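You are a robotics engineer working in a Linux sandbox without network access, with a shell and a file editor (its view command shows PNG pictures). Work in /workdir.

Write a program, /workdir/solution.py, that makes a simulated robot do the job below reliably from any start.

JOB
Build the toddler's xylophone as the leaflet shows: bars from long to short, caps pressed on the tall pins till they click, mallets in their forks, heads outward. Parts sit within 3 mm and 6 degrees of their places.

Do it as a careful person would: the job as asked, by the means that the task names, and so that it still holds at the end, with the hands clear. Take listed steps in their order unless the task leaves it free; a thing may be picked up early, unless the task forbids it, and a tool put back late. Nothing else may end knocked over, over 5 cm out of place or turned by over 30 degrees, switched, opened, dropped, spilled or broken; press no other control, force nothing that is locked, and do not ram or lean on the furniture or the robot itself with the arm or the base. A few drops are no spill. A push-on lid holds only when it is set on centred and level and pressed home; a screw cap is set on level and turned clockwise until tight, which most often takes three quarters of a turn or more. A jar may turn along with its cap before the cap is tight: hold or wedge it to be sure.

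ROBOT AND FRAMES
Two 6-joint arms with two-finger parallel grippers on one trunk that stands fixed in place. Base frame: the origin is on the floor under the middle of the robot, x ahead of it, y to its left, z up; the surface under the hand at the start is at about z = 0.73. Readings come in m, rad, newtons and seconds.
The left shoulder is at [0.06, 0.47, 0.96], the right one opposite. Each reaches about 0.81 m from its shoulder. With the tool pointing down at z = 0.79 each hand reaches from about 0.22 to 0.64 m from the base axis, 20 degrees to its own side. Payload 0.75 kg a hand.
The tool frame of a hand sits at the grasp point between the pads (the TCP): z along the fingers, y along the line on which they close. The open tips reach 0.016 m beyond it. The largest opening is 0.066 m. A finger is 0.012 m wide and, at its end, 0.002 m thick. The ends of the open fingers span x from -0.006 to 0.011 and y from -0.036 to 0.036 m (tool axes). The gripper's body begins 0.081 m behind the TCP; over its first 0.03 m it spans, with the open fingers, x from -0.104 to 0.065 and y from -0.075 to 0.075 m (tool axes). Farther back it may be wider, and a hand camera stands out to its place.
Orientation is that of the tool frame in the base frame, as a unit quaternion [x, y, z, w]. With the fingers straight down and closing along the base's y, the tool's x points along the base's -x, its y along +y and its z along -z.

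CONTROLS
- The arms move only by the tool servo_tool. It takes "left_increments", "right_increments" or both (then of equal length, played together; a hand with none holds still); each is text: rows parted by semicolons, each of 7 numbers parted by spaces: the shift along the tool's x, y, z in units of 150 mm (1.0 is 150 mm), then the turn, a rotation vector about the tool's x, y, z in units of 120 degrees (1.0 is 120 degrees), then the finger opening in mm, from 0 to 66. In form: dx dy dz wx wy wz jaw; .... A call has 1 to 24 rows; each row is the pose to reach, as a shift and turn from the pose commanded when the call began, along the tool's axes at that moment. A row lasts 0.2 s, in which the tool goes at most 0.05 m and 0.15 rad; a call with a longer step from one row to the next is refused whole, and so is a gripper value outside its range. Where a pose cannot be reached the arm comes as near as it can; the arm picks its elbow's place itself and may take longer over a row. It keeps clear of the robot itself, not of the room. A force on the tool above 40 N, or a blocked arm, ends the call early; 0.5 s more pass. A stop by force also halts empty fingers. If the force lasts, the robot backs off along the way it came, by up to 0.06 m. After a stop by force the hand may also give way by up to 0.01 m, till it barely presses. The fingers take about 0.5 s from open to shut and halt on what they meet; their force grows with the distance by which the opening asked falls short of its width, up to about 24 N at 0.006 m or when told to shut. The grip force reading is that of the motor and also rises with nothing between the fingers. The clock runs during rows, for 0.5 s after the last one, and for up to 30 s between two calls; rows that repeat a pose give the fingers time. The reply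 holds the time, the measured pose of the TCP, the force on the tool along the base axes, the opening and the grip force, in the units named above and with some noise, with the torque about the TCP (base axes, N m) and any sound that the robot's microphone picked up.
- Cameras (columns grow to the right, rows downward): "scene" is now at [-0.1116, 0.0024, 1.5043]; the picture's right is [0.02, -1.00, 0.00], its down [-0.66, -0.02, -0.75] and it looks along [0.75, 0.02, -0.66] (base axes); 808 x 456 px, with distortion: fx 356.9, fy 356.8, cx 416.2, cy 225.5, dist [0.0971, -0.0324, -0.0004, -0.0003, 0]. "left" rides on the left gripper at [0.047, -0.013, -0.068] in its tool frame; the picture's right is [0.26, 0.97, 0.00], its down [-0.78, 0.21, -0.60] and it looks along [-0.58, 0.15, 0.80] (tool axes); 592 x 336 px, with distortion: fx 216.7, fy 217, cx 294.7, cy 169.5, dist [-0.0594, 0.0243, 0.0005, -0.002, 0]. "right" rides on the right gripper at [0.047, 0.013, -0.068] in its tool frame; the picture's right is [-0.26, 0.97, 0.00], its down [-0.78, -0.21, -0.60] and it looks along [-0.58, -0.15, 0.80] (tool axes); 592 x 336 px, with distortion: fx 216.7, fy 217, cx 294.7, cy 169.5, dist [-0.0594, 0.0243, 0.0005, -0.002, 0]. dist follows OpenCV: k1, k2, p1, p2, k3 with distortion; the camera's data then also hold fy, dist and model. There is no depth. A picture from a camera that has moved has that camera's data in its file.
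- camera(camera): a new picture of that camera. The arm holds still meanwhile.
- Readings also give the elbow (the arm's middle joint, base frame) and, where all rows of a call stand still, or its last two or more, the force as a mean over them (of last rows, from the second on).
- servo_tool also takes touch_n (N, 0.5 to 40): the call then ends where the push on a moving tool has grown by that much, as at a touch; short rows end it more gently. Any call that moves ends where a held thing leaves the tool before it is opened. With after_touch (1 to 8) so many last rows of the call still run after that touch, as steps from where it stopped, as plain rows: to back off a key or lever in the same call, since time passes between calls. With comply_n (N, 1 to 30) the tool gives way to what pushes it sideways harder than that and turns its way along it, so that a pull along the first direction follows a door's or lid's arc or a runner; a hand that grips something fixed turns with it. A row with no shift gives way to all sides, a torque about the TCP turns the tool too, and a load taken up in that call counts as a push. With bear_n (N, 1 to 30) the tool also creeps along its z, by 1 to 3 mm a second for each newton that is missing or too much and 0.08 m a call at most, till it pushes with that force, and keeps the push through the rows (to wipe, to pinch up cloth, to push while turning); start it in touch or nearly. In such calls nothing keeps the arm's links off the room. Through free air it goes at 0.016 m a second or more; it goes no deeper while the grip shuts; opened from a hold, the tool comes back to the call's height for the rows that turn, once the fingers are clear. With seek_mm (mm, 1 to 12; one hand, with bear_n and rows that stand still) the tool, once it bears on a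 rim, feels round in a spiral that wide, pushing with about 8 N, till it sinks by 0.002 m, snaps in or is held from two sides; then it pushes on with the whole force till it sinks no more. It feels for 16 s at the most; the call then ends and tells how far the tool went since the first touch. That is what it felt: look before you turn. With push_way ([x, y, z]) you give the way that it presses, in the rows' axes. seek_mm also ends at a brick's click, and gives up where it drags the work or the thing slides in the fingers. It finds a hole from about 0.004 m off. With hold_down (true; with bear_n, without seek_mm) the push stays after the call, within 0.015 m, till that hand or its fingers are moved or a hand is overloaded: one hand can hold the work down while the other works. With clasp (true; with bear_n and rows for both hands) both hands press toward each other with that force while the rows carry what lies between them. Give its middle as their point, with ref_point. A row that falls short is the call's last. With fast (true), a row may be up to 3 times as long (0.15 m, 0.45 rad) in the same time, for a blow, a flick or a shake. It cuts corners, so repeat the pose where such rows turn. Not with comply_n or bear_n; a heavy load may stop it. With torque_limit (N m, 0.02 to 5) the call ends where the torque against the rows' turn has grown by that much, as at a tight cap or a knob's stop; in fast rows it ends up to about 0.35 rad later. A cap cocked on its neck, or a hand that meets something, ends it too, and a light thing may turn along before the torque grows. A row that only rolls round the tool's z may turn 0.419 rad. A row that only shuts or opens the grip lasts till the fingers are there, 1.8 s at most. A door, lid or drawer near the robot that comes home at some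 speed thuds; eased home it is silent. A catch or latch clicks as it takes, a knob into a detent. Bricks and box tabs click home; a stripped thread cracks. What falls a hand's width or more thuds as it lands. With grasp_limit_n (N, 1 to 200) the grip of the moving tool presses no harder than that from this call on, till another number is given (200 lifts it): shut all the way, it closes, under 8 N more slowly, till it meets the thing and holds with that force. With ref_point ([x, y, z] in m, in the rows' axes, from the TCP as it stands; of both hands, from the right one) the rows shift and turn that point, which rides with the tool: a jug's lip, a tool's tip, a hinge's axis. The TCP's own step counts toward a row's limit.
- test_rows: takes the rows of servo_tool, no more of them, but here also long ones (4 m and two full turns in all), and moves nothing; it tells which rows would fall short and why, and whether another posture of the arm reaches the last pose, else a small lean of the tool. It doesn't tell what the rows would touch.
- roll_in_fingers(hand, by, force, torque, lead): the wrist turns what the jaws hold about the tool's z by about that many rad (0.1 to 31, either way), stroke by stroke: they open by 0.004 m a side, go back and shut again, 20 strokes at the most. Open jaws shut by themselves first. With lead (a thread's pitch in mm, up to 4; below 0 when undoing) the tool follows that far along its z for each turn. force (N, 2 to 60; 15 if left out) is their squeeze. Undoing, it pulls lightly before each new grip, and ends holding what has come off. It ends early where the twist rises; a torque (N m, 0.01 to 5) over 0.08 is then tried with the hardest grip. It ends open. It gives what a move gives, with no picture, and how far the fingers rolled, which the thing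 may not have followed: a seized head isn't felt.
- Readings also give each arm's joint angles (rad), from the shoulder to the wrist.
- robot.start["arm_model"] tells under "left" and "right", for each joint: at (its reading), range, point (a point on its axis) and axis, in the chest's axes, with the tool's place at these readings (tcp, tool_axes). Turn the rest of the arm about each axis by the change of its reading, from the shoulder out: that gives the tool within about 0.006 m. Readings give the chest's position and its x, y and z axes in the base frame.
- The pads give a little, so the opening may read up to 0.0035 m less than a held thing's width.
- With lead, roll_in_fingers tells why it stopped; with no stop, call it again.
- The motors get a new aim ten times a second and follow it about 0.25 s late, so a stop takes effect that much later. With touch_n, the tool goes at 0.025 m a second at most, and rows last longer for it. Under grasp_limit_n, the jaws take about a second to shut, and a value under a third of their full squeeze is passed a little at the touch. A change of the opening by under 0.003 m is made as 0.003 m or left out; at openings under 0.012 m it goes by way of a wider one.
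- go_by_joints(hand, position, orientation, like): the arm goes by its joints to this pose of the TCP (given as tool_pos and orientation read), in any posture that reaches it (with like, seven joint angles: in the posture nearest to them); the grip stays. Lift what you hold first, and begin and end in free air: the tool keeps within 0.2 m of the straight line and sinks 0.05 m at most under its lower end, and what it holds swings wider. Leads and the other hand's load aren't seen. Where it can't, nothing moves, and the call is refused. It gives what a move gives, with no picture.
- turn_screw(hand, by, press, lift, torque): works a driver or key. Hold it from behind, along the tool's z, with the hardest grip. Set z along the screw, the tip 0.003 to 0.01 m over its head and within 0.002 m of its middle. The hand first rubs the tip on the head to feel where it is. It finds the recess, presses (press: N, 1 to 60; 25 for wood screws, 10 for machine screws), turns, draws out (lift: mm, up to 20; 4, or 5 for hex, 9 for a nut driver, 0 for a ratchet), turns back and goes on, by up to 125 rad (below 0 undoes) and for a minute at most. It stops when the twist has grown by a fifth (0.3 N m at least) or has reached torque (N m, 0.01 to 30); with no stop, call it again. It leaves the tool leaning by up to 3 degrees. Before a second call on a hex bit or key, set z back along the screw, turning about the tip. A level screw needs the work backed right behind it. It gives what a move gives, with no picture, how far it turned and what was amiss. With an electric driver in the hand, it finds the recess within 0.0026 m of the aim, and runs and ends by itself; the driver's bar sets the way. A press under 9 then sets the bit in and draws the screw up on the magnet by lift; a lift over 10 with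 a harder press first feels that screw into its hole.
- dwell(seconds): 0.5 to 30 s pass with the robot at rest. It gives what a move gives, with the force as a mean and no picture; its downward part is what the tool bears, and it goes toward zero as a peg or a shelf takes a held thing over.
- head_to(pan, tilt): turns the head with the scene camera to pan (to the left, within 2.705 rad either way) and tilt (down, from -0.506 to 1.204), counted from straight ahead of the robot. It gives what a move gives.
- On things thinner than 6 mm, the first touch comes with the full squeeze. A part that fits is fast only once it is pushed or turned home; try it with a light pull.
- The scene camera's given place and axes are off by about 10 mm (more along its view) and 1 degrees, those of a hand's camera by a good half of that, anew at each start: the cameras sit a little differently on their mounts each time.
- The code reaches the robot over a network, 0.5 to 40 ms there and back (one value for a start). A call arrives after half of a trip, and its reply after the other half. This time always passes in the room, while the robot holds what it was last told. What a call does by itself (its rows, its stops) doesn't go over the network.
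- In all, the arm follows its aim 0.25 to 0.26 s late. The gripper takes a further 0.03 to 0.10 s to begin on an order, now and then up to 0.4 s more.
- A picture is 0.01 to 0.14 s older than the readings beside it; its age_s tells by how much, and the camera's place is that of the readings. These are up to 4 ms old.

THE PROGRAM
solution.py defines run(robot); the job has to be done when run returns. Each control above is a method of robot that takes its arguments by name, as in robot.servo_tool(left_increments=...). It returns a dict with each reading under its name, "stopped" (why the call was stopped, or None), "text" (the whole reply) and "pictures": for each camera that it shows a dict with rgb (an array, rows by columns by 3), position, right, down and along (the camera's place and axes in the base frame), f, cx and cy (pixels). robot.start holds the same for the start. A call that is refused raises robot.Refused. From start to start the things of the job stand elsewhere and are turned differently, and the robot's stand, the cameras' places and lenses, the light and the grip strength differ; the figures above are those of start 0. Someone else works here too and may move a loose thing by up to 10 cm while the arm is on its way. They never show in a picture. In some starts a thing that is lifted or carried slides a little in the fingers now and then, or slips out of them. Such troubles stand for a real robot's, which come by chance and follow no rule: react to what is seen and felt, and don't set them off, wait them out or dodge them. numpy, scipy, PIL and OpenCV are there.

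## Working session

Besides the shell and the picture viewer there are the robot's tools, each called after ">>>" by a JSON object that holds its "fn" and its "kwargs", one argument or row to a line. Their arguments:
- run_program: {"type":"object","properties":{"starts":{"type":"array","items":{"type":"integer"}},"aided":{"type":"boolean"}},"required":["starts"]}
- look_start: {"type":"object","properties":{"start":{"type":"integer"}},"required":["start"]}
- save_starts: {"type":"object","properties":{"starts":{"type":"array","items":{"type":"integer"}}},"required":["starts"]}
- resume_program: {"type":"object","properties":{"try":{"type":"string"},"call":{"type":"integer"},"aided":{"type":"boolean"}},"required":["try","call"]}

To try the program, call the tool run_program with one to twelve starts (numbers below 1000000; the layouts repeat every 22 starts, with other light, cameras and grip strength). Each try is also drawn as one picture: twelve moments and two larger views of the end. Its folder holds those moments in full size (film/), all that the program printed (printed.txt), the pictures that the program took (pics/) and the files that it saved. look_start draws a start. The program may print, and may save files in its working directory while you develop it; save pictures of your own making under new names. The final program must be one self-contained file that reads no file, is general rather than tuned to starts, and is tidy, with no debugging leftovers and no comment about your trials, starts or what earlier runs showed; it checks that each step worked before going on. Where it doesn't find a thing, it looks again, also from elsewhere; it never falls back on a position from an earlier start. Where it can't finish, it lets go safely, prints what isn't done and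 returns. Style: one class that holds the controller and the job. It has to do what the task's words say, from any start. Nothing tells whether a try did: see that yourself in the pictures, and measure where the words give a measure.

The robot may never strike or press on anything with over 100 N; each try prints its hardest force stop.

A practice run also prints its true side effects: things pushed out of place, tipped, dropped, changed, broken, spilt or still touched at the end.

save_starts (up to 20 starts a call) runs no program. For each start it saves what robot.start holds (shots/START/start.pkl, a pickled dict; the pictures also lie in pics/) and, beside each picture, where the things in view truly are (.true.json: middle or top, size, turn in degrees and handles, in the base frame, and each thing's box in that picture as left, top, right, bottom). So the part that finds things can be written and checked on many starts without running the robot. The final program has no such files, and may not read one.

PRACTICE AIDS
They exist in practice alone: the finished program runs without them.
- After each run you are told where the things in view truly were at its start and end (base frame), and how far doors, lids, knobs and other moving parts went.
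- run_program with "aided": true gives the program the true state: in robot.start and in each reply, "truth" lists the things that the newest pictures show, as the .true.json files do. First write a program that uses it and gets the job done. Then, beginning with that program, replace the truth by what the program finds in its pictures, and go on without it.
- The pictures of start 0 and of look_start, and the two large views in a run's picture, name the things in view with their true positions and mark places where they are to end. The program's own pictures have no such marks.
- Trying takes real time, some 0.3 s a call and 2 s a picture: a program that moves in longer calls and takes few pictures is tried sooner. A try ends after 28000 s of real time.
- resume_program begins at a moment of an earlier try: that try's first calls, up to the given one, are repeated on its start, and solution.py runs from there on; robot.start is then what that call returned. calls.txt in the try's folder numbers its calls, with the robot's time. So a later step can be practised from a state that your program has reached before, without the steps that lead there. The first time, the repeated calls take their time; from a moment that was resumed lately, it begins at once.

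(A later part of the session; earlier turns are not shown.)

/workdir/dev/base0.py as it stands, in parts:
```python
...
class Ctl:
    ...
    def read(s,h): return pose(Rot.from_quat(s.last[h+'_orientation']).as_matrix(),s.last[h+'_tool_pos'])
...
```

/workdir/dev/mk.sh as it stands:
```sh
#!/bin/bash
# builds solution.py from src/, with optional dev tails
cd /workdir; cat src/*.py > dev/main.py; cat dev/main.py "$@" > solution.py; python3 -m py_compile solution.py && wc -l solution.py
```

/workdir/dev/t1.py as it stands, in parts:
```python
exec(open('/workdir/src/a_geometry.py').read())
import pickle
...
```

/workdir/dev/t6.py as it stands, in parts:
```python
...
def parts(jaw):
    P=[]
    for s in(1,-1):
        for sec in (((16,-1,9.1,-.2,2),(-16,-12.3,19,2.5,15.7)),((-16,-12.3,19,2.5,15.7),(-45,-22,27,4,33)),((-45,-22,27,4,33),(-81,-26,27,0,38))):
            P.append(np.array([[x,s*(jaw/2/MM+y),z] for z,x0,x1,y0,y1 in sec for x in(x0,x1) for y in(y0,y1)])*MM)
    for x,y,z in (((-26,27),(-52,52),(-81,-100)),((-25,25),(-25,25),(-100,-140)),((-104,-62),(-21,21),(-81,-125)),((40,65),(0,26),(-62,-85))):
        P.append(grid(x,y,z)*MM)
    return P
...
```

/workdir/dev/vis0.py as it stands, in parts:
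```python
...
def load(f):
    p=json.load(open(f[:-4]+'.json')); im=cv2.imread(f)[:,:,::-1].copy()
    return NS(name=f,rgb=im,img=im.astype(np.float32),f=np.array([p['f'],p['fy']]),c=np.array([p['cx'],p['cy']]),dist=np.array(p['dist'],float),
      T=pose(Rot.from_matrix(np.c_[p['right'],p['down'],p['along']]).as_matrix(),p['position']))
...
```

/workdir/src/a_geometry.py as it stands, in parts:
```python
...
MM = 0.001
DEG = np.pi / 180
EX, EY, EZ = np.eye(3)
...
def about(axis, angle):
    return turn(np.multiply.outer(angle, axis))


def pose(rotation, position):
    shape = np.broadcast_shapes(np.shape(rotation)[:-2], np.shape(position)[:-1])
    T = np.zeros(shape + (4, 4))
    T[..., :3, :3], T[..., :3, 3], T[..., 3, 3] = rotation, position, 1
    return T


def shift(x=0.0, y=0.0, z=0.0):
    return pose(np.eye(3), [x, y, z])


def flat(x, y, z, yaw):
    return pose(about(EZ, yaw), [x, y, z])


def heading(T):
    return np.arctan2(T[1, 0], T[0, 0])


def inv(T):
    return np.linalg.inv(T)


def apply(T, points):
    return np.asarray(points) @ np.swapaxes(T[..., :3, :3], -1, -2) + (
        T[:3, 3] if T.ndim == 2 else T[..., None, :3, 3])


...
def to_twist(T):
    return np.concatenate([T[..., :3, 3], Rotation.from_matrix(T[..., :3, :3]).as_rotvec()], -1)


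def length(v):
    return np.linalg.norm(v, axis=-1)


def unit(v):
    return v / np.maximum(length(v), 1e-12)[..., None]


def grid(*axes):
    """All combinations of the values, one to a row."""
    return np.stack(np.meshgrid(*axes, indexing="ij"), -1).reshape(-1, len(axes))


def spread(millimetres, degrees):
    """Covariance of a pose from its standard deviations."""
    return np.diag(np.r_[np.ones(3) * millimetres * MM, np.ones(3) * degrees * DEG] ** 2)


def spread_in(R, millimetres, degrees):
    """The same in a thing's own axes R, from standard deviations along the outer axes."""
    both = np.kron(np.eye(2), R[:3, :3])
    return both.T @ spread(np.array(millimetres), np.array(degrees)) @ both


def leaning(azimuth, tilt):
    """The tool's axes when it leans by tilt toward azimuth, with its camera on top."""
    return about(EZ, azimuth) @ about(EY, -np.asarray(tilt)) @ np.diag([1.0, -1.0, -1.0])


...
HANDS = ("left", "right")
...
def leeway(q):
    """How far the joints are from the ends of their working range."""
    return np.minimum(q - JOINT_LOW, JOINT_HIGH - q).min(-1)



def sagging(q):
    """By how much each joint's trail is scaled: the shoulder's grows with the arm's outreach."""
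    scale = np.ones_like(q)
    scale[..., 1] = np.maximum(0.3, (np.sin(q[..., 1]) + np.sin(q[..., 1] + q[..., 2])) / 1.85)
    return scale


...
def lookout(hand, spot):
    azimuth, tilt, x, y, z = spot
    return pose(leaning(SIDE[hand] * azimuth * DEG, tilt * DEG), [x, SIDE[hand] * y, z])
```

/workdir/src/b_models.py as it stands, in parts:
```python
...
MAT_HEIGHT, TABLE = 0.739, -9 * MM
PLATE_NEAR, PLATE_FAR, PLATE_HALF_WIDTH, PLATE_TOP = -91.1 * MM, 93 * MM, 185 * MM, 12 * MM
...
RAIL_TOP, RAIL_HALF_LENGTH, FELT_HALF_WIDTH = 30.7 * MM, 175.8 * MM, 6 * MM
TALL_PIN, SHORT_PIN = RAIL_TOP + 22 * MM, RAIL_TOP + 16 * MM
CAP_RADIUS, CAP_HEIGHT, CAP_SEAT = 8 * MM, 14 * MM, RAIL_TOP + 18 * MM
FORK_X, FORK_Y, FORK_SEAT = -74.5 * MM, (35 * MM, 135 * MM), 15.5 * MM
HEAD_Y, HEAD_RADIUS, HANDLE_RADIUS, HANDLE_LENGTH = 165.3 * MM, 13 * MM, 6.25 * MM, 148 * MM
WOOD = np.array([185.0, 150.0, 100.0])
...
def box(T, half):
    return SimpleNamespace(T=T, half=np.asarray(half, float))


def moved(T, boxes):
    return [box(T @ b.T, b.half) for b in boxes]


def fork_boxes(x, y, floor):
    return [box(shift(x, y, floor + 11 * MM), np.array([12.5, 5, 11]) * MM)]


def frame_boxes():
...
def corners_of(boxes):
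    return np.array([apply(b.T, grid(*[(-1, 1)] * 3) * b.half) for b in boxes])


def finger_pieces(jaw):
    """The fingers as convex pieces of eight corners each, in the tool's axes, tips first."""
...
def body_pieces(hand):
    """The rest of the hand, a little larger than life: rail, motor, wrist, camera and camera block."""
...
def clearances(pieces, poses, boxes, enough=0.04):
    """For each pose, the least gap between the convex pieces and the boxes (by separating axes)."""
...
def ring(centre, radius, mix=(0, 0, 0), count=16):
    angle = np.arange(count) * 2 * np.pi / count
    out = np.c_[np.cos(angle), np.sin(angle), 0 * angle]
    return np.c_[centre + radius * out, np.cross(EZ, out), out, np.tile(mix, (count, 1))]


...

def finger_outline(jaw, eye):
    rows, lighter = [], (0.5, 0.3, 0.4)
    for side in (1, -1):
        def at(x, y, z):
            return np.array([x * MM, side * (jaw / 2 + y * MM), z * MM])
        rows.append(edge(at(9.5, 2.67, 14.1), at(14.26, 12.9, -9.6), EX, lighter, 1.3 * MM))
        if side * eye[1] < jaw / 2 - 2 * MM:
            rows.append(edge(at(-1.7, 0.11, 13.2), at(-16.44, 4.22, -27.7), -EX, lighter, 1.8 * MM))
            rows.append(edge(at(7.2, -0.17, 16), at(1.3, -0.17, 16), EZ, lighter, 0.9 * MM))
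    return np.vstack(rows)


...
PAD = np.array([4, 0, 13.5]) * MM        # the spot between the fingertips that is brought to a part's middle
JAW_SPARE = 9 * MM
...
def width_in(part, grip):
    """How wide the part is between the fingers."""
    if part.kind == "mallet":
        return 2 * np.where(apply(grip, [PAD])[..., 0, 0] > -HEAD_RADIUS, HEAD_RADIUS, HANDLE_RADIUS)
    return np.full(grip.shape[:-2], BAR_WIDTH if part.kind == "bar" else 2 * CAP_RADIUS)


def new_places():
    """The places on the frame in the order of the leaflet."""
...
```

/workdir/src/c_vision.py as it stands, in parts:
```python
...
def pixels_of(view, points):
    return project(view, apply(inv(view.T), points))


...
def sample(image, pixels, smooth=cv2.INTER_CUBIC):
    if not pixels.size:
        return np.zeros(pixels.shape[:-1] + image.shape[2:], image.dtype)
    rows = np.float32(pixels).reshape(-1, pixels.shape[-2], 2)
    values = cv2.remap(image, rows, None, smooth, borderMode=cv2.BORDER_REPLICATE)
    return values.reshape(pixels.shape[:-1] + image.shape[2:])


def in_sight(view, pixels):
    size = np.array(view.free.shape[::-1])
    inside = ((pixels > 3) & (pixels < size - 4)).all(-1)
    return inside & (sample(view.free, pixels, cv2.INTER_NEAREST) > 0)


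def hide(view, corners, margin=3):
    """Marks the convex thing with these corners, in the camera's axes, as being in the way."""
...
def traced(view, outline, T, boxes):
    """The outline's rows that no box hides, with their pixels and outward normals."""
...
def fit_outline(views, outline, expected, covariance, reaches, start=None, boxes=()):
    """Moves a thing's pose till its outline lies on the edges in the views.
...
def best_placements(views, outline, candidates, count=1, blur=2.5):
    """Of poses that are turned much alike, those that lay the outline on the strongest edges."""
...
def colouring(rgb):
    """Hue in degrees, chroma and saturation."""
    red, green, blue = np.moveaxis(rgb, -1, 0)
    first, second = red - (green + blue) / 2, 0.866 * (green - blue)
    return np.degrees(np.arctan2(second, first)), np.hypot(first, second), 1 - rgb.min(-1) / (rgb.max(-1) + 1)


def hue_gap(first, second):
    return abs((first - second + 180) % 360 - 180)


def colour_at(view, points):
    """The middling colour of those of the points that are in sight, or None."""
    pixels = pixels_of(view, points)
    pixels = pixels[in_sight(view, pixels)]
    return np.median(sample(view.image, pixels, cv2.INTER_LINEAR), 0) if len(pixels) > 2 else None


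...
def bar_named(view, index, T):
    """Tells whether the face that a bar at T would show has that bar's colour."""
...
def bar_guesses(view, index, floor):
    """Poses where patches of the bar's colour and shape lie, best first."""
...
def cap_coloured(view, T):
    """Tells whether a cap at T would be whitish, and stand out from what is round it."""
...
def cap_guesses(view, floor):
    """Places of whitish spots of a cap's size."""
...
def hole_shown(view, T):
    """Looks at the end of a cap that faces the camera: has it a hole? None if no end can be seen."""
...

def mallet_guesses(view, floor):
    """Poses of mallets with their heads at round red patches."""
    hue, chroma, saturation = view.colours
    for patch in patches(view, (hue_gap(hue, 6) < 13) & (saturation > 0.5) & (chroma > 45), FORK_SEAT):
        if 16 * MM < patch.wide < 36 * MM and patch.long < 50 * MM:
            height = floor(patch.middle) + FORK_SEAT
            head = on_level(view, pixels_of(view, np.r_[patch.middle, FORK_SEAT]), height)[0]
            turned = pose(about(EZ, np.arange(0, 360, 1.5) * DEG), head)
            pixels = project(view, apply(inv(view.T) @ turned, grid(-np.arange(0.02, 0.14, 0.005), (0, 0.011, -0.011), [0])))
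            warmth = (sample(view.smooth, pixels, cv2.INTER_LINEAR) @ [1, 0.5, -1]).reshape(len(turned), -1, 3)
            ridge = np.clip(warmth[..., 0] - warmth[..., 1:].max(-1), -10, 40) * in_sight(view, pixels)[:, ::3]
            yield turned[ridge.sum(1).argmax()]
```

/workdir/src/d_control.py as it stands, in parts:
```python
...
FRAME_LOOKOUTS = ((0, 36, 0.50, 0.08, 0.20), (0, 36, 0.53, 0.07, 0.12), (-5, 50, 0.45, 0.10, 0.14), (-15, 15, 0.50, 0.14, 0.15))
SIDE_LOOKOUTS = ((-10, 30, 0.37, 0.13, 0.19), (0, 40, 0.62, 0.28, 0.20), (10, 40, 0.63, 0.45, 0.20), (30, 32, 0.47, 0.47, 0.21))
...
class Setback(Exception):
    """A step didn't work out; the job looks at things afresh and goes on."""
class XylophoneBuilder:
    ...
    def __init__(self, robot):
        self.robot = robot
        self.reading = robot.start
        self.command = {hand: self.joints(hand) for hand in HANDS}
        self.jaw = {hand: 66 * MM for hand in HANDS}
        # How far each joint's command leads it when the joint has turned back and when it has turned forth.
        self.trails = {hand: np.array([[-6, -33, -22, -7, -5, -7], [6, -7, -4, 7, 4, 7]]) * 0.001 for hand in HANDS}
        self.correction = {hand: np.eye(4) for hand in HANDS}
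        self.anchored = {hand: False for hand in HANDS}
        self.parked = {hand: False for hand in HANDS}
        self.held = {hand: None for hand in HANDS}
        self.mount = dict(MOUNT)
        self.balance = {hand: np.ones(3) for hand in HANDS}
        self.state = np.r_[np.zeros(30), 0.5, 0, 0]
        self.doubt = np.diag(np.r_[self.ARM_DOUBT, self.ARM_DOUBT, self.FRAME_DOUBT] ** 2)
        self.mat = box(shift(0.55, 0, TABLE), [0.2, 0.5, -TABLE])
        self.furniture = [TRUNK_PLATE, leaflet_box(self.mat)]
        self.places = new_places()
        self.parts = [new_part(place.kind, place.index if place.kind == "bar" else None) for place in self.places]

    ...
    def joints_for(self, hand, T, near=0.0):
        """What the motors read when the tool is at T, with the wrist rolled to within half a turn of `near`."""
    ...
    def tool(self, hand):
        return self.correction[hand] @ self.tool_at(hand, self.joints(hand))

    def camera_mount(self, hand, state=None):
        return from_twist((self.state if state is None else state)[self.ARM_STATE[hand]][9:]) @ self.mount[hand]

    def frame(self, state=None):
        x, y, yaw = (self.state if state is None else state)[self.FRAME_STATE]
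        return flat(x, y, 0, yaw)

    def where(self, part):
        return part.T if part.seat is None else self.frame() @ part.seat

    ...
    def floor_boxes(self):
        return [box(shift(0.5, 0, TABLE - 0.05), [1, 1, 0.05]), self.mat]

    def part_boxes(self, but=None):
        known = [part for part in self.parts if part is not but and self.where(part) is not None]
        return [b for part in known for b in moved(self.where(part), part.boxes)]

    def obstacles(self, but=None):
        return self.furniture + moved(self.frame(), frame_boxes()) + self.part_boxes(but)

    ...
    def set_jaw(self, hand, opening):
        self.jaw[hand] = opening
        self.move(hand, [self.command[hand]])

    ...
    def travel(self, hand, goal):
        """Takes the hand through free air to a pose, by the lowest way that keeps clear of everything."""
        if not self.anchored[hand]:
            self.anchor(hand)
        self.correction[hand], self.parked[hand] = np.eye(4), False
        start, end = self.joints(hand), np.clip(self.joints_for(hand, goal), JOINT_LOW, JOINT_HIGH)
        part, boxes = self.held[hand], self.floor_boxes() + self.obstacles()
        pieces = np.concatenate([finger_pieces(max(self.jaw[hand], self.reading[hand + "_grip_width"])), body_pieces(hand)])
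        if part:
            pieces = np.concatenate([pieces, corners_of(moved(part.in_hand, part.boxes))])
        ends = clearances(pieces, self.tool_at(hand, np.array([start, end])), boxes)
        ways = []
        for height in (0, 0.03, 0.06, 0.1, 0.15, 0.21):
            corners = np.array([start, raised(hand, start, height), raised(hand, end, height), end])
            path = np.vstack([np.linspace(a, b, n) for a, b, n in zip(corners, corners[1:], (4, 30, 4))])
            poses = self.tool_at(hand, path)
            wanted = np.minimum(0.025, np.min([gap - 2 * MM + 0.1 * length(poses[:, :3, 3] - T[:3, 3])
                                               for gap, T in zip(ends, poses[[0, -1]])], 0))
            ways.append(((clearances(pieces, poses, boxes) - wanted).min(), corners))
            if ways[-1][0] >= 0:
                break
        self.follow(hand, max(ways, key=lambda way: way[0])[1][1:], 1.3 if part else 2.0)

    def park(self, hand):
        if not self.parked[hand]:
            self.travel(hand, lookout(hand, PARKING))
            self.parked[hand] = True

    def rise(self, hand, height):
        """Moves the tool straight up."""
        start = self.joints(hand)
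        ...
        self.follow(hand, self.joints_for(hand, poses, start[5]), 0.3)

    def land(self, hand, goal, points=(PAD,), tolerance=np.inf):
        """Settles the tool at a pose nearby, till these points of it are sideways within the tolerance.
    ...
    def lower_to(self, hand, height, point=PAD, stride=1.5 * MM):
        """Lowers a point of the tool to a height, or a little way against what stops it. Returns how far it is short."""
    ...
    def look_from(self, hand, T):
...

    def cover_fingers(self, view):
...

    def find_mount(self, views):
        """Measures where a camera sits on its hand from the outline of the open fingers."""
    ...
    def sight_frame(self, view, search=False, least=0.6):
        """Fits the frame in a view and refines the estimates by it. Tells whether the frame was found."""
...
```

```bash
cd /workdir && python3 - <<'E'
p='src/a_geometry.py'; s=open(p).read()
s=s.replace("\n\n\n\ndef sagging","\n\n\ndef sagging"); open(p,'w').write(s+"\n")
p='src/b_models.py'; s=open(p).read()
s=s.replace('''def fork_boxes(''','''TRUNK_PLATE = box(shift(), [0.19, 1, 0.11])


def leaflet_box(mat):
    """The leaflet stands behind the mat's middle and leans back."""
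    return box(mat.T @ pose(about(EY, 15 * DEG), [mat.half[0] + 5 * MM, 0, 0]) @ shift(0.03, 0, 0.13), [0.03, 0.19, 0.14])


def fork_boxes(''')
s=s.replace("def finger_outline(jaw, eye)","def finger_outline(jaw, eye)")
open(p,'w').write(s+"\n")
p='src/c_vision.py'; s=open(p).read()
s=s.replace('''def mallet_guesses(''','''def cap_righted(view, T):
    """Turns a cap's pose over if the end that faces the camera shows it to be the other way round."""
    hole = hole_shown(view, T)
    wrong = hole is not None and hole == (apply(inv(T), view.T[:3, 3])[2] > 0)
    return T @ pose(about(EY, np.pi), np.zeros(3)) if wrong else T


def mallet_guesses(''')
s+='''

def mallet_coloured(view, T):
    colour = colour_at(view, T[:3, 3] + ring(np.zeros(3), 7 * MM)[:, :3] @ view.T[:3, :3].T)
    return colour is None or bool(hue_gap(colouring(colour)[0], 6) < 15 and colouring(colour)[2] > 0.4)


def looks_like(view, part, T):
    if part.kind == "bar":
        return bar_named(view, part.index, T)
    return cap_coloured(view, T) if part.kind == "cap" else mallet_coloured(view, T)


def guesses_for(view, part, floor):
    if not hasattr(view, "colours"):
        view.smooth = cv2.GaussianBlur(view.image, (0, 0), 1)
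        view.colours = colouring(view.smooth)
    if part.kind == "bar":
        return bar_guesses(view, part.index, floor)
    return (shift(*spot) for spot in cap_guesses(view, floor)) if part.kind == "cap" else mallet_guesses(view, floor)


def measure(view, part, guess, boxes, reaches=(3, 2, 1.5, 1.5)):
    """Fits a part that lies about at the guess. Returns None unless its shape and colour agree."""
    def fitted(T, tilt):
        return fit_outline([view], part.outline, T, spread_in(T, (6, 6, 3), (tilt, tilt, 10)), reaches, boxes=boxes)

    fits = [fitted(guess, 0.3)]
    if fits[0].share < 0.92:
        others = pose(part.rests[[0, *range(1, 13, 2)], :3, :3], fits[0].T[:3, 3]) if part.kind == "cap" else ()
        fits += [fitted(T, 0.3) for T in others] if part.kind == "cap" else [fitted(guess, 4)]
    fit = max(fits, key=lambda fit: fit.share + 0.06 * (fit is fits[0]))
    if fit.share < 0.6 or fit.count < (18 if part.kind == "cap" else 30) or not looks_like(view, part, fit.T):
        return None
    if part.kind == "cap":
        fit.T = cap_righted(view, fit.T)
    fit.quality = fit.share ** 3 * fit.count / (0.3 + length(fit.T[:3, 3] - view.T[:3, 3]))
    return fit


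def top_view(views, spots):
    """The middling colour that the views show at each spot of a level; zero where none shows it."""
    layers = []
    for view in views:
        pixels = pixels_of(view, spots.reshape(-1, 3)).reshape(spots.shape[:-1] + (2,))
        seen = in_sight(view, pixels) & (length(spots[..., :2] - view.T[:2, 3]) < 1.4 * view.T[2, 3])
        layers.append(np.ma.array(sample(view.image, pixels, cv2.INTER_LINEAR), mask=np.repeat(~seen[..., None], 3, -1)))
    return np.ma.median(np.ma.stack(layers), 0).filled(0)


def box_round(points, low, high):
    """The least upright box round the points, with its x nearest to the world's."""
    middle, sides, angle = cv2.minAreaRect(np.float32(points[:, :2]))
    quarters = int(round(angle / 90))
    return box(flat(*middle, (low + high) / 2, (angle - 90 * quarters) * DEG), np.r_[np.roll(sides, quarters), high - low] / 2)
'''
open(p,'w').write(s)
E
cat > src/e_survey.py <<'E'

    # ------------------------------------------------------------ surveying

    def calibrate(self):
        """Measures the cameras' mounts and colours, the arms' offsets and the frame. Returns the views taken."""
        views = []
        self.park("right")
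        for hand in HANDS:
            near = [self.look_from(hand, lookout(hand, spot)) for spot in FRAME_LOOKOUTS]
            self.find_mount(near[:3])
            self.jaw[hand] = 0
            views += near + [self.look_from(hand, lookout(hand, spot)) for spot in SIDE_LOOKOUTS]
            self.park(hand)
        first_doubt = self.doubt.copy()
        for hand in HANDS:
            own, sighted = [view for view in views if view.hand == hand], []
            for view in own:
                self.cover_fingers(view)
                if self.sight_frame(view, search=not sighted, least=0.75):
                    sighted.append(view)
            if not sighted:
                raise Setback(f"the {hand} camera doesn't find the frame")
            plate = apply(self.frame(), grid(np.arange(-50, -25, 5) * MM, np.arange(-170, 171, 10) * MM, [PLATE_TOP]))
            colours = [colour_at(view, plate) for view in sighted]
            gain = np.float32(WOOD / np.median([colour for colour in colours if colour is not None], 0))
            self.balance[hand] = self.balance[hand] * gain
            for view in own:
                view.image *= gain
        self.doubt = first_doubt
        for view in views + views[:2]:
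            self.sight_frame(view, least=0.7)
        return views

    def map_table(self, views):
        """Finds the mat, and what else lies on the table and isn't part of the job."""
        step = 4 * MM
        xs, ys = np.arange(0.2, 0.86, step), np.arange(-0.8, 0.8, step)
        spots = grid(xs, ys, [0]).reshape(len(xs), len(ys), 3)
        colours = top_view(views, spots)
        seen, saturation = colours.any(-1), colouring(colours)[2]
        dark = seen & (colours[..., 2] > 0.75 * colours[..., 0]) & (colours[..., 0] < 0.6 * WOOD[0])
        labels, _ = ndimage.label(ndimage.binary_closing(dark, iterations=8))
        largest = labels == np.argmax(np.bincount(labels.ravel())[1:]) + 1
        self.mat = box_round(spots[ndimage.binary_opening(dark & largest, np.ones((8, 8)))], TABLE, 0)
        self.furniture = [TRUNK_PLATE, leaflet_box(self.mat)]
        on_mat = apply(inv(self.mat.T), spots)
        beside = seen & (abs(on_mat[..., 1]) > self.mat.half[1])
        before = seen & (on_mat[..., 0] < -self.mat.half[0] - 0.01) & (spots[..., 0] > 0.26)
        odd = (beside | before) & (abs(saturation - np.median(saturation[beside | before])) > 0.17)
        labels, count = ndimage.label(ndimage.binary_opening(ndimage.binary_closing(odd, iterations=2), np.ones((10, 10))))
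        for label in range(1, count + 1):
            low = box_round(spots[labels == label], TABLE, 0.03)
            self.furniture += [low, box(low.T, np.maximum(low.half + [-0.02, -0.02, 0.04], 0.01))]

    def missing(self):
        return [part for part in self.parts if self.where(part) is None and part.in_hand is None]

    def blockers(self, but=None):
        return moved(self.frame(), frame_boxes()[1:]) + self.part_boxes(but)

    def find_parts(self, views):
        """Looks in the views for the parts that are missing."""
        leaflet = leaflet_box(self.mat)

        def vacant(T):
            x, y = T[:2, 3]
            in_bounds = 0.2 < x < 0.85 and abs(y) < 0.66 and (abs(apply(inv(leaflet.T), T[:3, 3])) > leaflet.half + [0, 0, 1]).any()
            return in_bounds and all(length(self.where(other)[:3, 3] - T[:3, 3]) > 0.014
                                     for other in self.parts if self.where(other) is not None)

        for name in dict.fromkeys(part.name for part in self.missing()):
            wanted = [part for part in self.missing() if part.name == name]
            boxes = self.blockers()
            fits = [measure(view, wanted[0], T, boxes) for view in views for T in guesses_for(view, wanted[0], self.floor) if vacant(T)]
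            for fit in sorted(filter(None, fits), key=lambda fit: -fit.quality):
                if wanted and vacant(fit.T) and (fit.share > 0.72 or self.floor(fit.T[:3, 3]) < PLATE_TOP):
                    self.note("found", wanted[-1], fit)
                    wanted.pop().T = fit.T

    def overlook(self, spot, shifted):
        """A hand and a pose from which its camera sees a spot from above."""
        hand = "left" if spot[1] > 0 else "right"
        azimuth, tilt, back = grid(np.arange(-90, 91, 15) * DEG, np.arange(25, 56, 5) * DEG, (0.03, 0.07, 0.11)).T
        ways = leaning(azimuth, tilt)
        poses = pose(ways, np.r_[spot[:2], 0.17] - back[:, None] * unit(ways[:, :, 2] * [1, 1, 0]))
        room = np.minimum(leeway(self.joints_for(hand, poses)), 0.1)
        room -= clearances(body_pieces(hand), poses, self.furniture) < 0.02
        return hand, poses[np.argmax(room - 0.02 * abs(azimuth - shifted) - 0.05 * abs(tilt - 35 * DEG) - 0.2 * back)]

    def search(self, wanted, near=None):
        """Looks for missing parts, first round a spot and then all over, till `wanted` has something to give."""
        spots = [] if near is None else [near[:2] + step for step in ((0, 0), (-0.07, 0.06), (0.03, -0.08), (-0.09, -0.06), (0.04, 0.09))]
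        for side in (1, -1):
            spots += list(grid((0.38, 0.62), side * np.array([0.08, 0.27, 0.46])) + np.random.uniform(-0.04, 0.04, 2))
        for spot in spots:
            if wanted():
                break
            hand, T = self.overlook(spot, np.random.uniform(-0.8, 0.8))
            self.make_room(hand)
            self.jaw[hand] = 0
            view = self.look_from(hand, T)
            self.sight_frame(view, least=0.7)
            self.find_parts([view])

    def survey(self):
        views = self.calibrate()
        self.map_table(views)
        self.find_parts(views)
        self.search(lambda: not self.missing())
        for part in self.parts:
            if part.kind == "mallet" and part.T is not None and part.T[2, 3] > FORK_SEAT - 4 * MM:
                for y in FORK_Y:
                    self.furniture += moved(flat(*part.T[:2, 3], 0, heading(part.T) + np.pi / 2), fork_boxes(0, HEAD_Y - y, 0))
E
cat > src/f_plan.py <<'E'

    # ------------------------------------------------------------ planning

    def holds(self, hand, part, T, grips, final=False, boxes=None):
        """For each grip, what it costs to hold the part at T, and the tool's pose for it.

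        The cost grows as joints come near their ends and, if boxes are given, as the hand comes near them.
        """
        poses = (T[..., None, :, :] @ part.symmetries)[..., None, :, :] @ grips
        usable = poses[..., 2, 2] < -0.5
        if part.kind != "mallet":
            usable &= (abs(poses[..., 2, 1]) < 0.2) & (poses[..., 2, 0] > (0.25 if final else -1))
        costs = np.full(usable.shape, np.inf)
        if usable.any():
            tools = poses[usable]
            tilt = np.arccos(-tools[:, 2, 2])
            costs[usable] = (2 * lack(leeway(self.joints_for(hand, tools)), 0.25) + 0.5 * (tools[:, 2, 0] < 0)
                             + ((tilt - 30 * DEG) / (45 * DEG)) ** 2)
        widths = np.broadcast_to(width_in(part, grips), costs.shape)
        for width in np.unique(widths) if boxes else ():
            chosen = np.isfinite(costs) & (widths == width)
            fingers, floor = finger_pieces(width + JAW_SPARE), moved(shift(z=-1.5 * MM), self.floor_boxes())
            costs[chosen] += 2 * lack(clearances(fingers, poses[chosen], boxes + floor, 4 * MM) - MM, 3 * MM)
            chosen &= np.isfinite(costs)
            costs[chosen] += 2 * lack(clearances(body_pieces(hand), poses[chosen], boxes + floor, 15 * MM), 15 * MM)
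        best = costs.argmin(-2)[..., None, :]
        return np.take_along_axis(costs, best, -2)[..., 0, :], np.take_along_axis(poses, best[..., None, None], -4)[..., 0, :, :, :]

    def resting_poses(self, part, boxes):
        """Where and how the part can be put down for a while: level, and well clear of other things."""
        spots = grid((0.28, 0.31, 0.34, 0.42, 0.5), (0, 0.06, -0.06, 0.12, -0.12, 0.26, -0.26, 0.34, -0.34))
        poses = np.concatenate([shift(*spot, self.floor(spot)) @ part.rests for spot in spots])
        pieces = corners_of(part.boxes)
        poses = poses[clearances(pieces, poses, boxes, 0.03) > 0.025]
        on_mat = abs(apply(inv(self.mat.T) @ poses, pieces.reshape(-1, 3))[..., :2]) - self.mat.half[:2]
        return poses[(on_mat < -0.012).all((1, 2)) | (on_mat > 0.015).all(1).any(1)]

    def route(self, part, place, starts):
        """The cheapest way to the place from these holds, straight or by a rest on the table.

        The starts give grips and their costs for each hand. The result has the hand, the grip's number,
        the part's pose at the end of this leg, and whether that is its place.
        """
        boxes, goal = self.obstacles(part), self.frame() @ place.seat

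        def leg(T, final, boxes):
            for hand, (grips, costs) in starts.items():
                which = np.flatnonzero(np.isfinite(costs))
                if len(which):
                    more, tools = self.holds(hand, part, T, grips[which], final, boxes)
                    yield hand, which, costs[which] + more, tools @ inv(grips[which])

        def cheapest(T, final, extra):
            for hand, which, costs, poses in leg(T, final, boxes):
                best = costs.argmin()
                yield SimpleNamespace(cost=costs[best] + extra, hand=hand, grip=which[best], T=poses[best], final=final)

        def onward(T, boxes):
            options = [(self.holds(hand, part, T, part.grips[np.isfinite(costs)], boxes=boxes)[0] + costs[np.isfinite(costs)]).min(-1)
                       for hand, costs in ends.items() if np.isfinite(costs).any()]
            return 1 + np.min(options + [np.full(T.shape[:-2], 20)], 0)

        least = min(costs.min() for _, costs in starts.values())
        routes = list(cheapest(goal, True, 0))
        if np.isfinite(least) and min(route.cost for route in routes) > least + 2:
            ends = {hand: self.holds(hand, part, goal, part.grips, True, boxes)[0] + part.costs for hand in HANDS}
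            rests = self.resting_poses(part, boxes)
            rough = np.min([costs.min(-1) for _, _, costs, _ in leg(rests, False, None)], 0) + onward(rests, None)
            for T in rests[np.argsort(rough)[:8]]:
                routes += cheapest(T, False, onward(T, boxes))
        route = min(routes, key=lambda route: route.cost, default=None)
        if route is None or np.isinf(route.cost):
            raise Setback(f"no hand can take the {part.name} there")
        return route
E
cat > src/g_job.py <<'E'

    # ------------------------------------------------------------ taking and putting

    def make_room(self, hand):
        self.park(HANDS[1 - HANDS.index(hand)])

    def check_on(self, hand, part, slack):
        """Measures a part afresh that should be in the hand's sight. It may have been moved or be gone."""
        view, before = self.look(hand), self.where(part)
        moves = grid(np.linspace(-slack, slack, 15), np.linspace(-slack, slack, 15), (-3 * MM, 0, 3 * MM), (0, -3 * DEG, 3 * DEG))
        around = pose(about(EZ, moves[:, 3]) @ before[:3, :3], before[:3, 3] + moves[:, :3])
        guess = best_placements([view], part.outline, around, blur=2)[0]
        guess[2, 3] = before[2, 3]
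        fit = measure(view, part, guess, self.blockers(part), (6, 4, 3, 2, 1.5, 1.5))
        self.note("check", view, part, fit, before)
        part.seat, part.T = None, fit and fit.T
        if not fit:
            self.last_seen = before[:3, 3]
            self.find_parts([view])
        change = fit and to_twist(inv(before) @ fit.T)
        if not fit or length(change[:3]) > slack + 4 * MM or length(change[3:]) > 12 * DEG:
            raise Setback(f"the {part.name} isn't as it was")

    def pick(self, part, place):
        """Grips a loose part in a way that suits the place it is bound for."""
        boxes, T = self.obstacles(part), self.where(part)
        holds = {hand: self.holds(hand, part, T, part.grips, boxes=boxes) for hand in HANDS}
        route = self.route(part, place, {hand: (part.grips, holds[hand][0] + part.costs) for hand in HANDS})
        hand, width = route.hand, float(width_in(part, part.grips[route.grip]))
        grip = inv(T) @ holds[hand][1][route.grip]
        self.note("route", part, route, T @ grip)
        self.make_room(hand)
        self.jaw[hand] = width + JAW_SPARE
        self.travel(hand, shift(z=0.035) @ T @ grip @ shift(z=-0.03))
        self.check_on(hand, part, 12 * MM)
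        hover = corners_of(moved(part.T, part.boxes))[..., 2].max() - apply(part.T @ grip, PAD)[2] + 10 * MM
        self.travel(hand, shift(z=hover + 8 * MM) @ part.T @ grip)
        for _ in range(3):
            self.land(hand, shift(z=hover) @ part.T @ grip, tolerance=1.2 * MM)
            self.check_on(hand, part, 4 * MM)
            if length((apply(self.tool(hand), PAD) - apply(part.T @ grip, PAD))[:2]) < 1.8 * MM:
                break
        short = self.lower_to(hand, apply(part.T @ grip, PAD)[2], stride=2.5 * MM)
        if short > 3.5 * MM:
            raise Setback(f"the fingers don't get down round the {part.name}")
        self.set_jaw(hand, 0)
        off = (apply(inv(part.T @ grip) @ self.tool(hand), PAD) - PAD) * [1, 0, 1]
        self.held[hand], part.in_hand, part.T, part.width = part, shift(*-off) @ inv(grip), None, width
        self.note("gripped", hand, part, short, off)
        self.check_grip(hand)
        self.rise(hand, 0.03)

    def check_grip(self, hand):
        """Makes sure by the opening that the part is between the fingers."""
        part = self.held[hand]
        if not -5 * MM < self.reading[hand + "_grip_width"] - part.width < 3 * MM:
            self.last_seen = apply(self.tool(hand), PAD)
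            self.let_go(hand)
            raise Setback(f"the {part.name} isn't in the grip")

    def let_go(self, hand):
        """Opens the fingers and lifts the hand off. Returns where the part was."""
        part = self.held[hand]
        T, self.held[hand], part.in_hand = self.tool(hand) @ part.in_hand, None, None
        self.set_jaw(hand, max(part.width, self.reading[hand + "_grip_width"]) + JAW_SPARE)
        self.rise(hand, 0.035)
        return T

    def inspect(self, hand, frame=True):
        """Measures how the part sits in the fingers, and where the hand is over the frame."""
        self.check_grip(hand)
        part, view = self.held[hand], self.look(hand)
        own = SimpleNamespace(**{**vars(view), "T": self.camera_mount(hand)})

        def fitted(start):
            doubt = spread_in(start, (3, 1.5, 3), (1.5, 4, 1.5))
            return fit_outline([own], part.outline, start, doubt, (5, 4, 3, 2, 1.5, 1.5))

        fit = fitted(part.in_hand)
        if fit.share < 0.8:
            slips = grid(np.arange(-14, 15, 2) * MM, [0], np.arange(-14, 15, 2) * MM, np.arange(-30, 31, 3) * DEG)
            around = pose(about(EY, slips[:, 3]), PAD + slips[:, :3]) @ shift(*-PAD) @ part.in_hand
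            fit = max([fit, fitted(best_placements([own], part.outline, around, blur=2)[0])], key=lambda fit: fit.count * fit.share)
        self.note("held", own, part, fit)
        if fit.share < 0.5 or fit.count < 15:
            raise Setback(f"the {part.name} can't be made out in the fingers")
        part.in_hand = cap_righted(own, fit.T) if part.kind == "cap" else fit.T
        for corners in corners_of(moved(inv(own.T) @ part.in_hand, part.boxes)):
            hide(view, corners)
        self.doubt[self.FRAME_STATE, self.FRAME_STATE] += np.diag([0.3 * MM, 0.3 * MM, 0.05 * DEG]) ** 2
        if frame and not self.sight_frame(view):
            raise Setback("the frame isn't where it was")

    def misfit(self, hand, seat):
        """How far the held part's marks are from where the seat has them, and by what angle it leans."""
        part = self.held[hand]
        T, goal = self.tool(hand) @ part.in_hand, self.frame() @ seat
        axis = 0 if part.kind == "mallet" else 2
        return apply(T, part.marks) - apply(goal, part.marks), np.arccos(min(1, T[:3, axis] @ goal[:3, axis]))

    def line_up(self, hand, seat, hover, tolerance):
        """Brings the held part to that height right above its seat."""
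        part = self.held[hand]

        def goal():
            return shift(z=hover) @ self.frame() @ seat @ inv(part.in_hand)

        self.travel(hand, shift(z=0.014) @ goal())
        self.inspect(hand)
        for attempt in range(5):
            if length(to_twist(inv(self.tool(hand)) @ goal())[3:]) > 10 * DEG or leeway(self.joints_for(hand, goal())) < -0.03:
                raise Setback(f"the {part.name} has shifted in the fingers")
            self.land(hand, goal(), apply(part.in_hand, part.marks), 0.7 * tolerance)
            self.inspect(hand)
            miss, lean = self.misfit(hand, seat)
            self.note("lined", miss, lean)
            if length(miss[:, :2]).max() < tolerance * (1 + 0.15 * attempt) and lean < 4 * DEG:
                return
        raise Setback(f"the {part.name} can't be lined up")

    def put_aside(self, hand, T):
        """Sets the held part down on the table."""
        part = self.held[hand]
        self.travel(hand, shift(z=0.025) @ T @ inv(part.in_hand))
        self.inspect(hand, frame=False)
        self.land(hand, shift(z=8 * MM) @ T @ inv(part.in_hand))
        self.lower_to(hand, T[2, 3] - MM, part.in_hand[:3, 3])
        there = self.let_go(hand)
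        part.T = pose(T[:3, :3], np.r_[there[:2, 3], T[2, 3]])

    def put_bar(self, hand, seat):
        part = self.held[hand]
        self.line_up(hand, seat, TALL_PIN - RAIL_TOP + 4 * MM, 0.7 * MM)
        middle = part.in_hand[:3, 3]
        self.lower_to(hand, seat[2, 3] + 11 * MM, middle)
        self.inspect(hand)
        miss, lean = self.misfit(hand, seat)
        self.note("lined", miss, lean)
        if length(miss[:, :2]).max() > 2.2 * MM or miss[:, 2].max() > SHORT_PIN - RAIL_TOP - 1.5 * MM:
            raise Setback(f"the {part.name} doesn't go over its pins")
        self.lower_to(hand, seat[2, 3], part.in_hand[:3, 3], 2.5 * MM)

    def put_cap(self, hand, seat):
        self.line_up(hand, seat, TALL_PIN - CAP_SEAT + CAP_HEIGHT / 2 + 4 * MM, 0.6 * MM)

    def put_mallet(self, hand, seat):
        self.line_up(hand, seat, 18 * MM, 1.0 * MM)
        self.lower_to(hand, seat[2, 3], self.held[hand].in_hand[:3, 3])

    def deliver(self, hand, place):
        """Takes the held part to its place or, if this grip won't do for that, to a rest on the table."""
        part = self.held[hand]
        route = self.route(part, place, {hand: (inv(part.in_hand)[None], np.zeros(1))})
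        self.note("route", part, route, route.T @ inv(part.in_hand))
        if not route.final:
            return self.put_aside(hand, route.T)
        seat = inv(self.frame()) @ route.T
        {"bar": self.put_bar, "cap": self.put_cap, "mallet": self.put_mallet}[part.kind](hand, seat)
        self.let_go(hand)
        part.seat, place.part = seat, part
        self.verify(hand, place)

    def verify(self, hand, place):
        """Looks if a part sits in its place."""
        part, view = place.part, self.look(hand)
        self.sight_frame(view)
        T = self.where(part)
        fit = fit_outline([view], part.outline, T, spread(2, 2), (5, 3, 2, 1.5, 1.5), boxes=self.blockers(part))
        miss = apply(fit.T, part.marks) - apply(T, part.marks)
        self.note("verify", view, part, fit, miss)
        place.done = fit.share > 0.6 and length(miss).max() < 2.5 * MM

    # ------------------------------------------------------------ the job

    def part_for(self, place):
        """The loose part for a place: of like parts, the leftmost, as the places are filled from the left."""
        def loose():
            return [part for part in self.parts if part.T is not None and part.kind == place.kind and part.index in (None, place.index)]

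        self.search(loose, self.last_seen)
        if not loose():
            raise Setback(f"{place.name} can't be found")
        return max(loose(), key=lambda part: part.T[1, 3])

    def fill(self, place):
        for _ in range(12):
            hand = next((hand for hand in HANDS if self.held[hand]), None)
            try:
                if hand:
                    self.deliver(hand, place)
                else:
                    self.pick(self.part_for(place), place)
            except Setback as setback:
                print(f"{place.name}: {setback}")
                for hand in HANDS:
                    if self.tool(hand)[2, 3] < 0.08:
                        self.rise(hand, 0.03)
            if place.part:
                return
E
python3 - <<'E'
p='/workdir/src/a_geometry.py'; s=open(p).read()
s=s.replace('''def spread(millimetres''','''def lack(value, ample):
    """A cost that rises from 0 to 1 as the value falls from ample to nothing, and is endless below that."""
    return np.where(value > 0, (1 - np.minimum(value / ample, 1)) ** 2, np.inf)


def spread(millimetres''',1)
open(p,'w').write(s)
p='/workdir/src/d_control.py'; s=open(p).read()
s=s.replace("        self.places = new_places()\n","        self.last_seen = None\n        self.places = new_places()\n")
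open(p,'w').write(s)
E
cat > dev/dev.py <<'E'


import pickle, time, os, traceback
np.set_printoptions(linewidth=200,suppress=True,precision=1)
def show(T): x=to_twist(T); return np.r_[x[:3]*1000,np.degrees(x[3:])]
def pose_text(T):
    z=T[:3,2]; return '%s az %.0f tilt %.0f xz %.2f'%(T[:3,3]*1000,np.degrees(np.arctan2(z[1],z[0])),np.degrees(np.arccos(-z[2])),T[2,0])
def draw(v,outs,k=2,boxes=()):
    im=cv2.resize(np.uint8(np.clip(v.image[:,:,::-1],0,255)),None,fx=k,fy=k,interpolation=cv2.INTER_CUBIC)
    c,_=cv2.findContours(cv2.resize(v.free,None,fx=k,fy=k,interpolation=0),cv2.RETR_LIST,cv2.CHAIN_APPROX_NONE); cv2.drawContours(im,c,-1,(255,0,255),1)
    for o,T in outs:
        r,p,n=traced(v,o,T,boxes)
        for u in p[in_sight(v,p)]: cv2.circle(im,tuple(np.int32(np.round(((u+.5)*k-.5)*16))),16,(0,255,0),-1,cv2.LINE_AA,4)
    return im
class Dev(XylophoneBuilder):
    def __init__(s,r):
        s.log=[]; s.out=open('o.txt','w'); s.n=0; s.t0=time.time(); os.makedirs('d',exist_ok=True); super().__init__(r)
    def say(s,*a): print(s.n,'%.0f'%s.reading['clock'],*a,file=s.out); s.out.flush()
    def call(s,c,**k):
        t=time.time(); r=super().call(c,**k); s.n+=1
        s.log.append((c,k,{a:b for a,b in r.items() if a!='pictures'},{h:s.command[h].copy() for h in HANDS},time.time()-t))
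        if r.get('stopped'): s.say('STOPPED',c,r['stopped'])
        for key in r:
            if 'reach' in key or 'sound' in key or 'short' in key or 'hear' in key: s.say('KEY',key,r[key])
        return r
    def look(s,h):
        v=super().look(h); v.n=s.n; v.truth=getattr(s,'truth',None); return v
    def pic(s,tag,v,outs,boxes=()):
        cv2.imwrite('d/%03d_%s.jpg'%(v.n,tag),draw(v,outs,2,boxes))
    def note(s,what,*a):
        if what=='frame':
            v,f=a; s.say('  frame',v.n,'%.2f %d'%(f.share,f.count),s.state[30:]*[1e3,1e3,57.3],'corr',(apply(s.correction[v.hand],v.T[:3,3]-.1*EZ)-v.T[:3,3]+.1*EZ)*1000,'sd',np.sqrt(np.diag(f.covariance))[:3]*1000)
            if s.parts[0].seat is not None or any(s.held.values()): s.pic('frame',v,[(frame_outline,s.frame())],s.blockers())
        elif what=='found': p,f=a; s.say('found',p.name,show(f.T),'%.2f %d'%(f.share,f.count))
        elif what=='route': p,r,T=a; s.say('route',p.name,r.hand,'final' if r.final else 'rest '+str(show(r.T)),'cost %.2f'%r.cost,pose_text(T),'lee %.2f'%leeway(s.joints_for(r.hand,T)))
        elif what=='check':
            v,p,f,b=a; s.say('  check',p.name,f and '%s d %s %.2f %d'%(show(f.T),(f.T-b)[:3,3]*1000,f.share,f.count)); s.pic('check',v,[(p.outline,f.T if f else b)])
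        elif what=='gripped': h,p,short,off=a; s.say('  gripped w %.1f short %.1f'%(s.reading[h+'_grip_width']*1000,short*1000),off*1000)
        elif what=='held': v,p,f=a; s.say('  held d',(f.T-p.in_hand)[:3,3]*1000,np.degrees(Rotation.from_matrix(f.T[:3,:3]@p.in_hand[:3,:3].T).as_rotvec()),'%.2f %d'%(f.share,f.count)); s.pic('held',v,[(p.outline,f.T)])
        elif what=='lined': s.say('  lined',(a[0]*1000).ravel(),'%.1f'%np.degrees(a[1]))
        elif what=='verify': v,p,f,m=a; s.say('  verify',p.name,(m*1000).ravel(),'%.2f %d'%(f.share,f.count)); s.pic('verify',v,[(p.outline,f.T)])
        else: s.say(what,*a)
    def snapshot(s,name):
        d={k:v for k,v in vars(s).items() if k not in('robot','out','log','reading')}; pickle.dump(d,open('%s_%d.pkl'%(name,s.n),'wb'))
    def restore(s,path):
        d=pickle.load(open(path,'rb')); d.pop('n'); vars(s).update(d)
    def save(s): pickle.dump(s.log,open('log.pkl','wb')); s.say('real %.0f s, in calls %.0f s'%(time.time()-s.t0,sum(l[4] for l in s.log)))
E
cat > dev/x4.py <<'E'
def run(robot):
    s=Dev(robot)
    try:
        s.survey(); s.say('mat',show(s.mat.T),s.mat.half*1000,[(show(b.T)[:2],b.half*1000) for b in s.furniture[2:]]); s.snapshot('survey')
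        for place in s.places[:8]:
            s.fill(place); s.say('DONE' if place.done else 'FAILED',place.name)
            if not place.done: break
        s.snapshot('bars')
    finally: s.save()
E
dev/mk.sh dev/dev.py dev/x4.py; python3 -c "import sys; print(sys.version)"; python3 -m pyflakes solution.py 2>&1 | head
```

```text
1535 solution.py
3.13.15 (main, Aug  5 2026, 12:25:43) [GCC 15.3.0]
python3.13: No module named pyflakes
```

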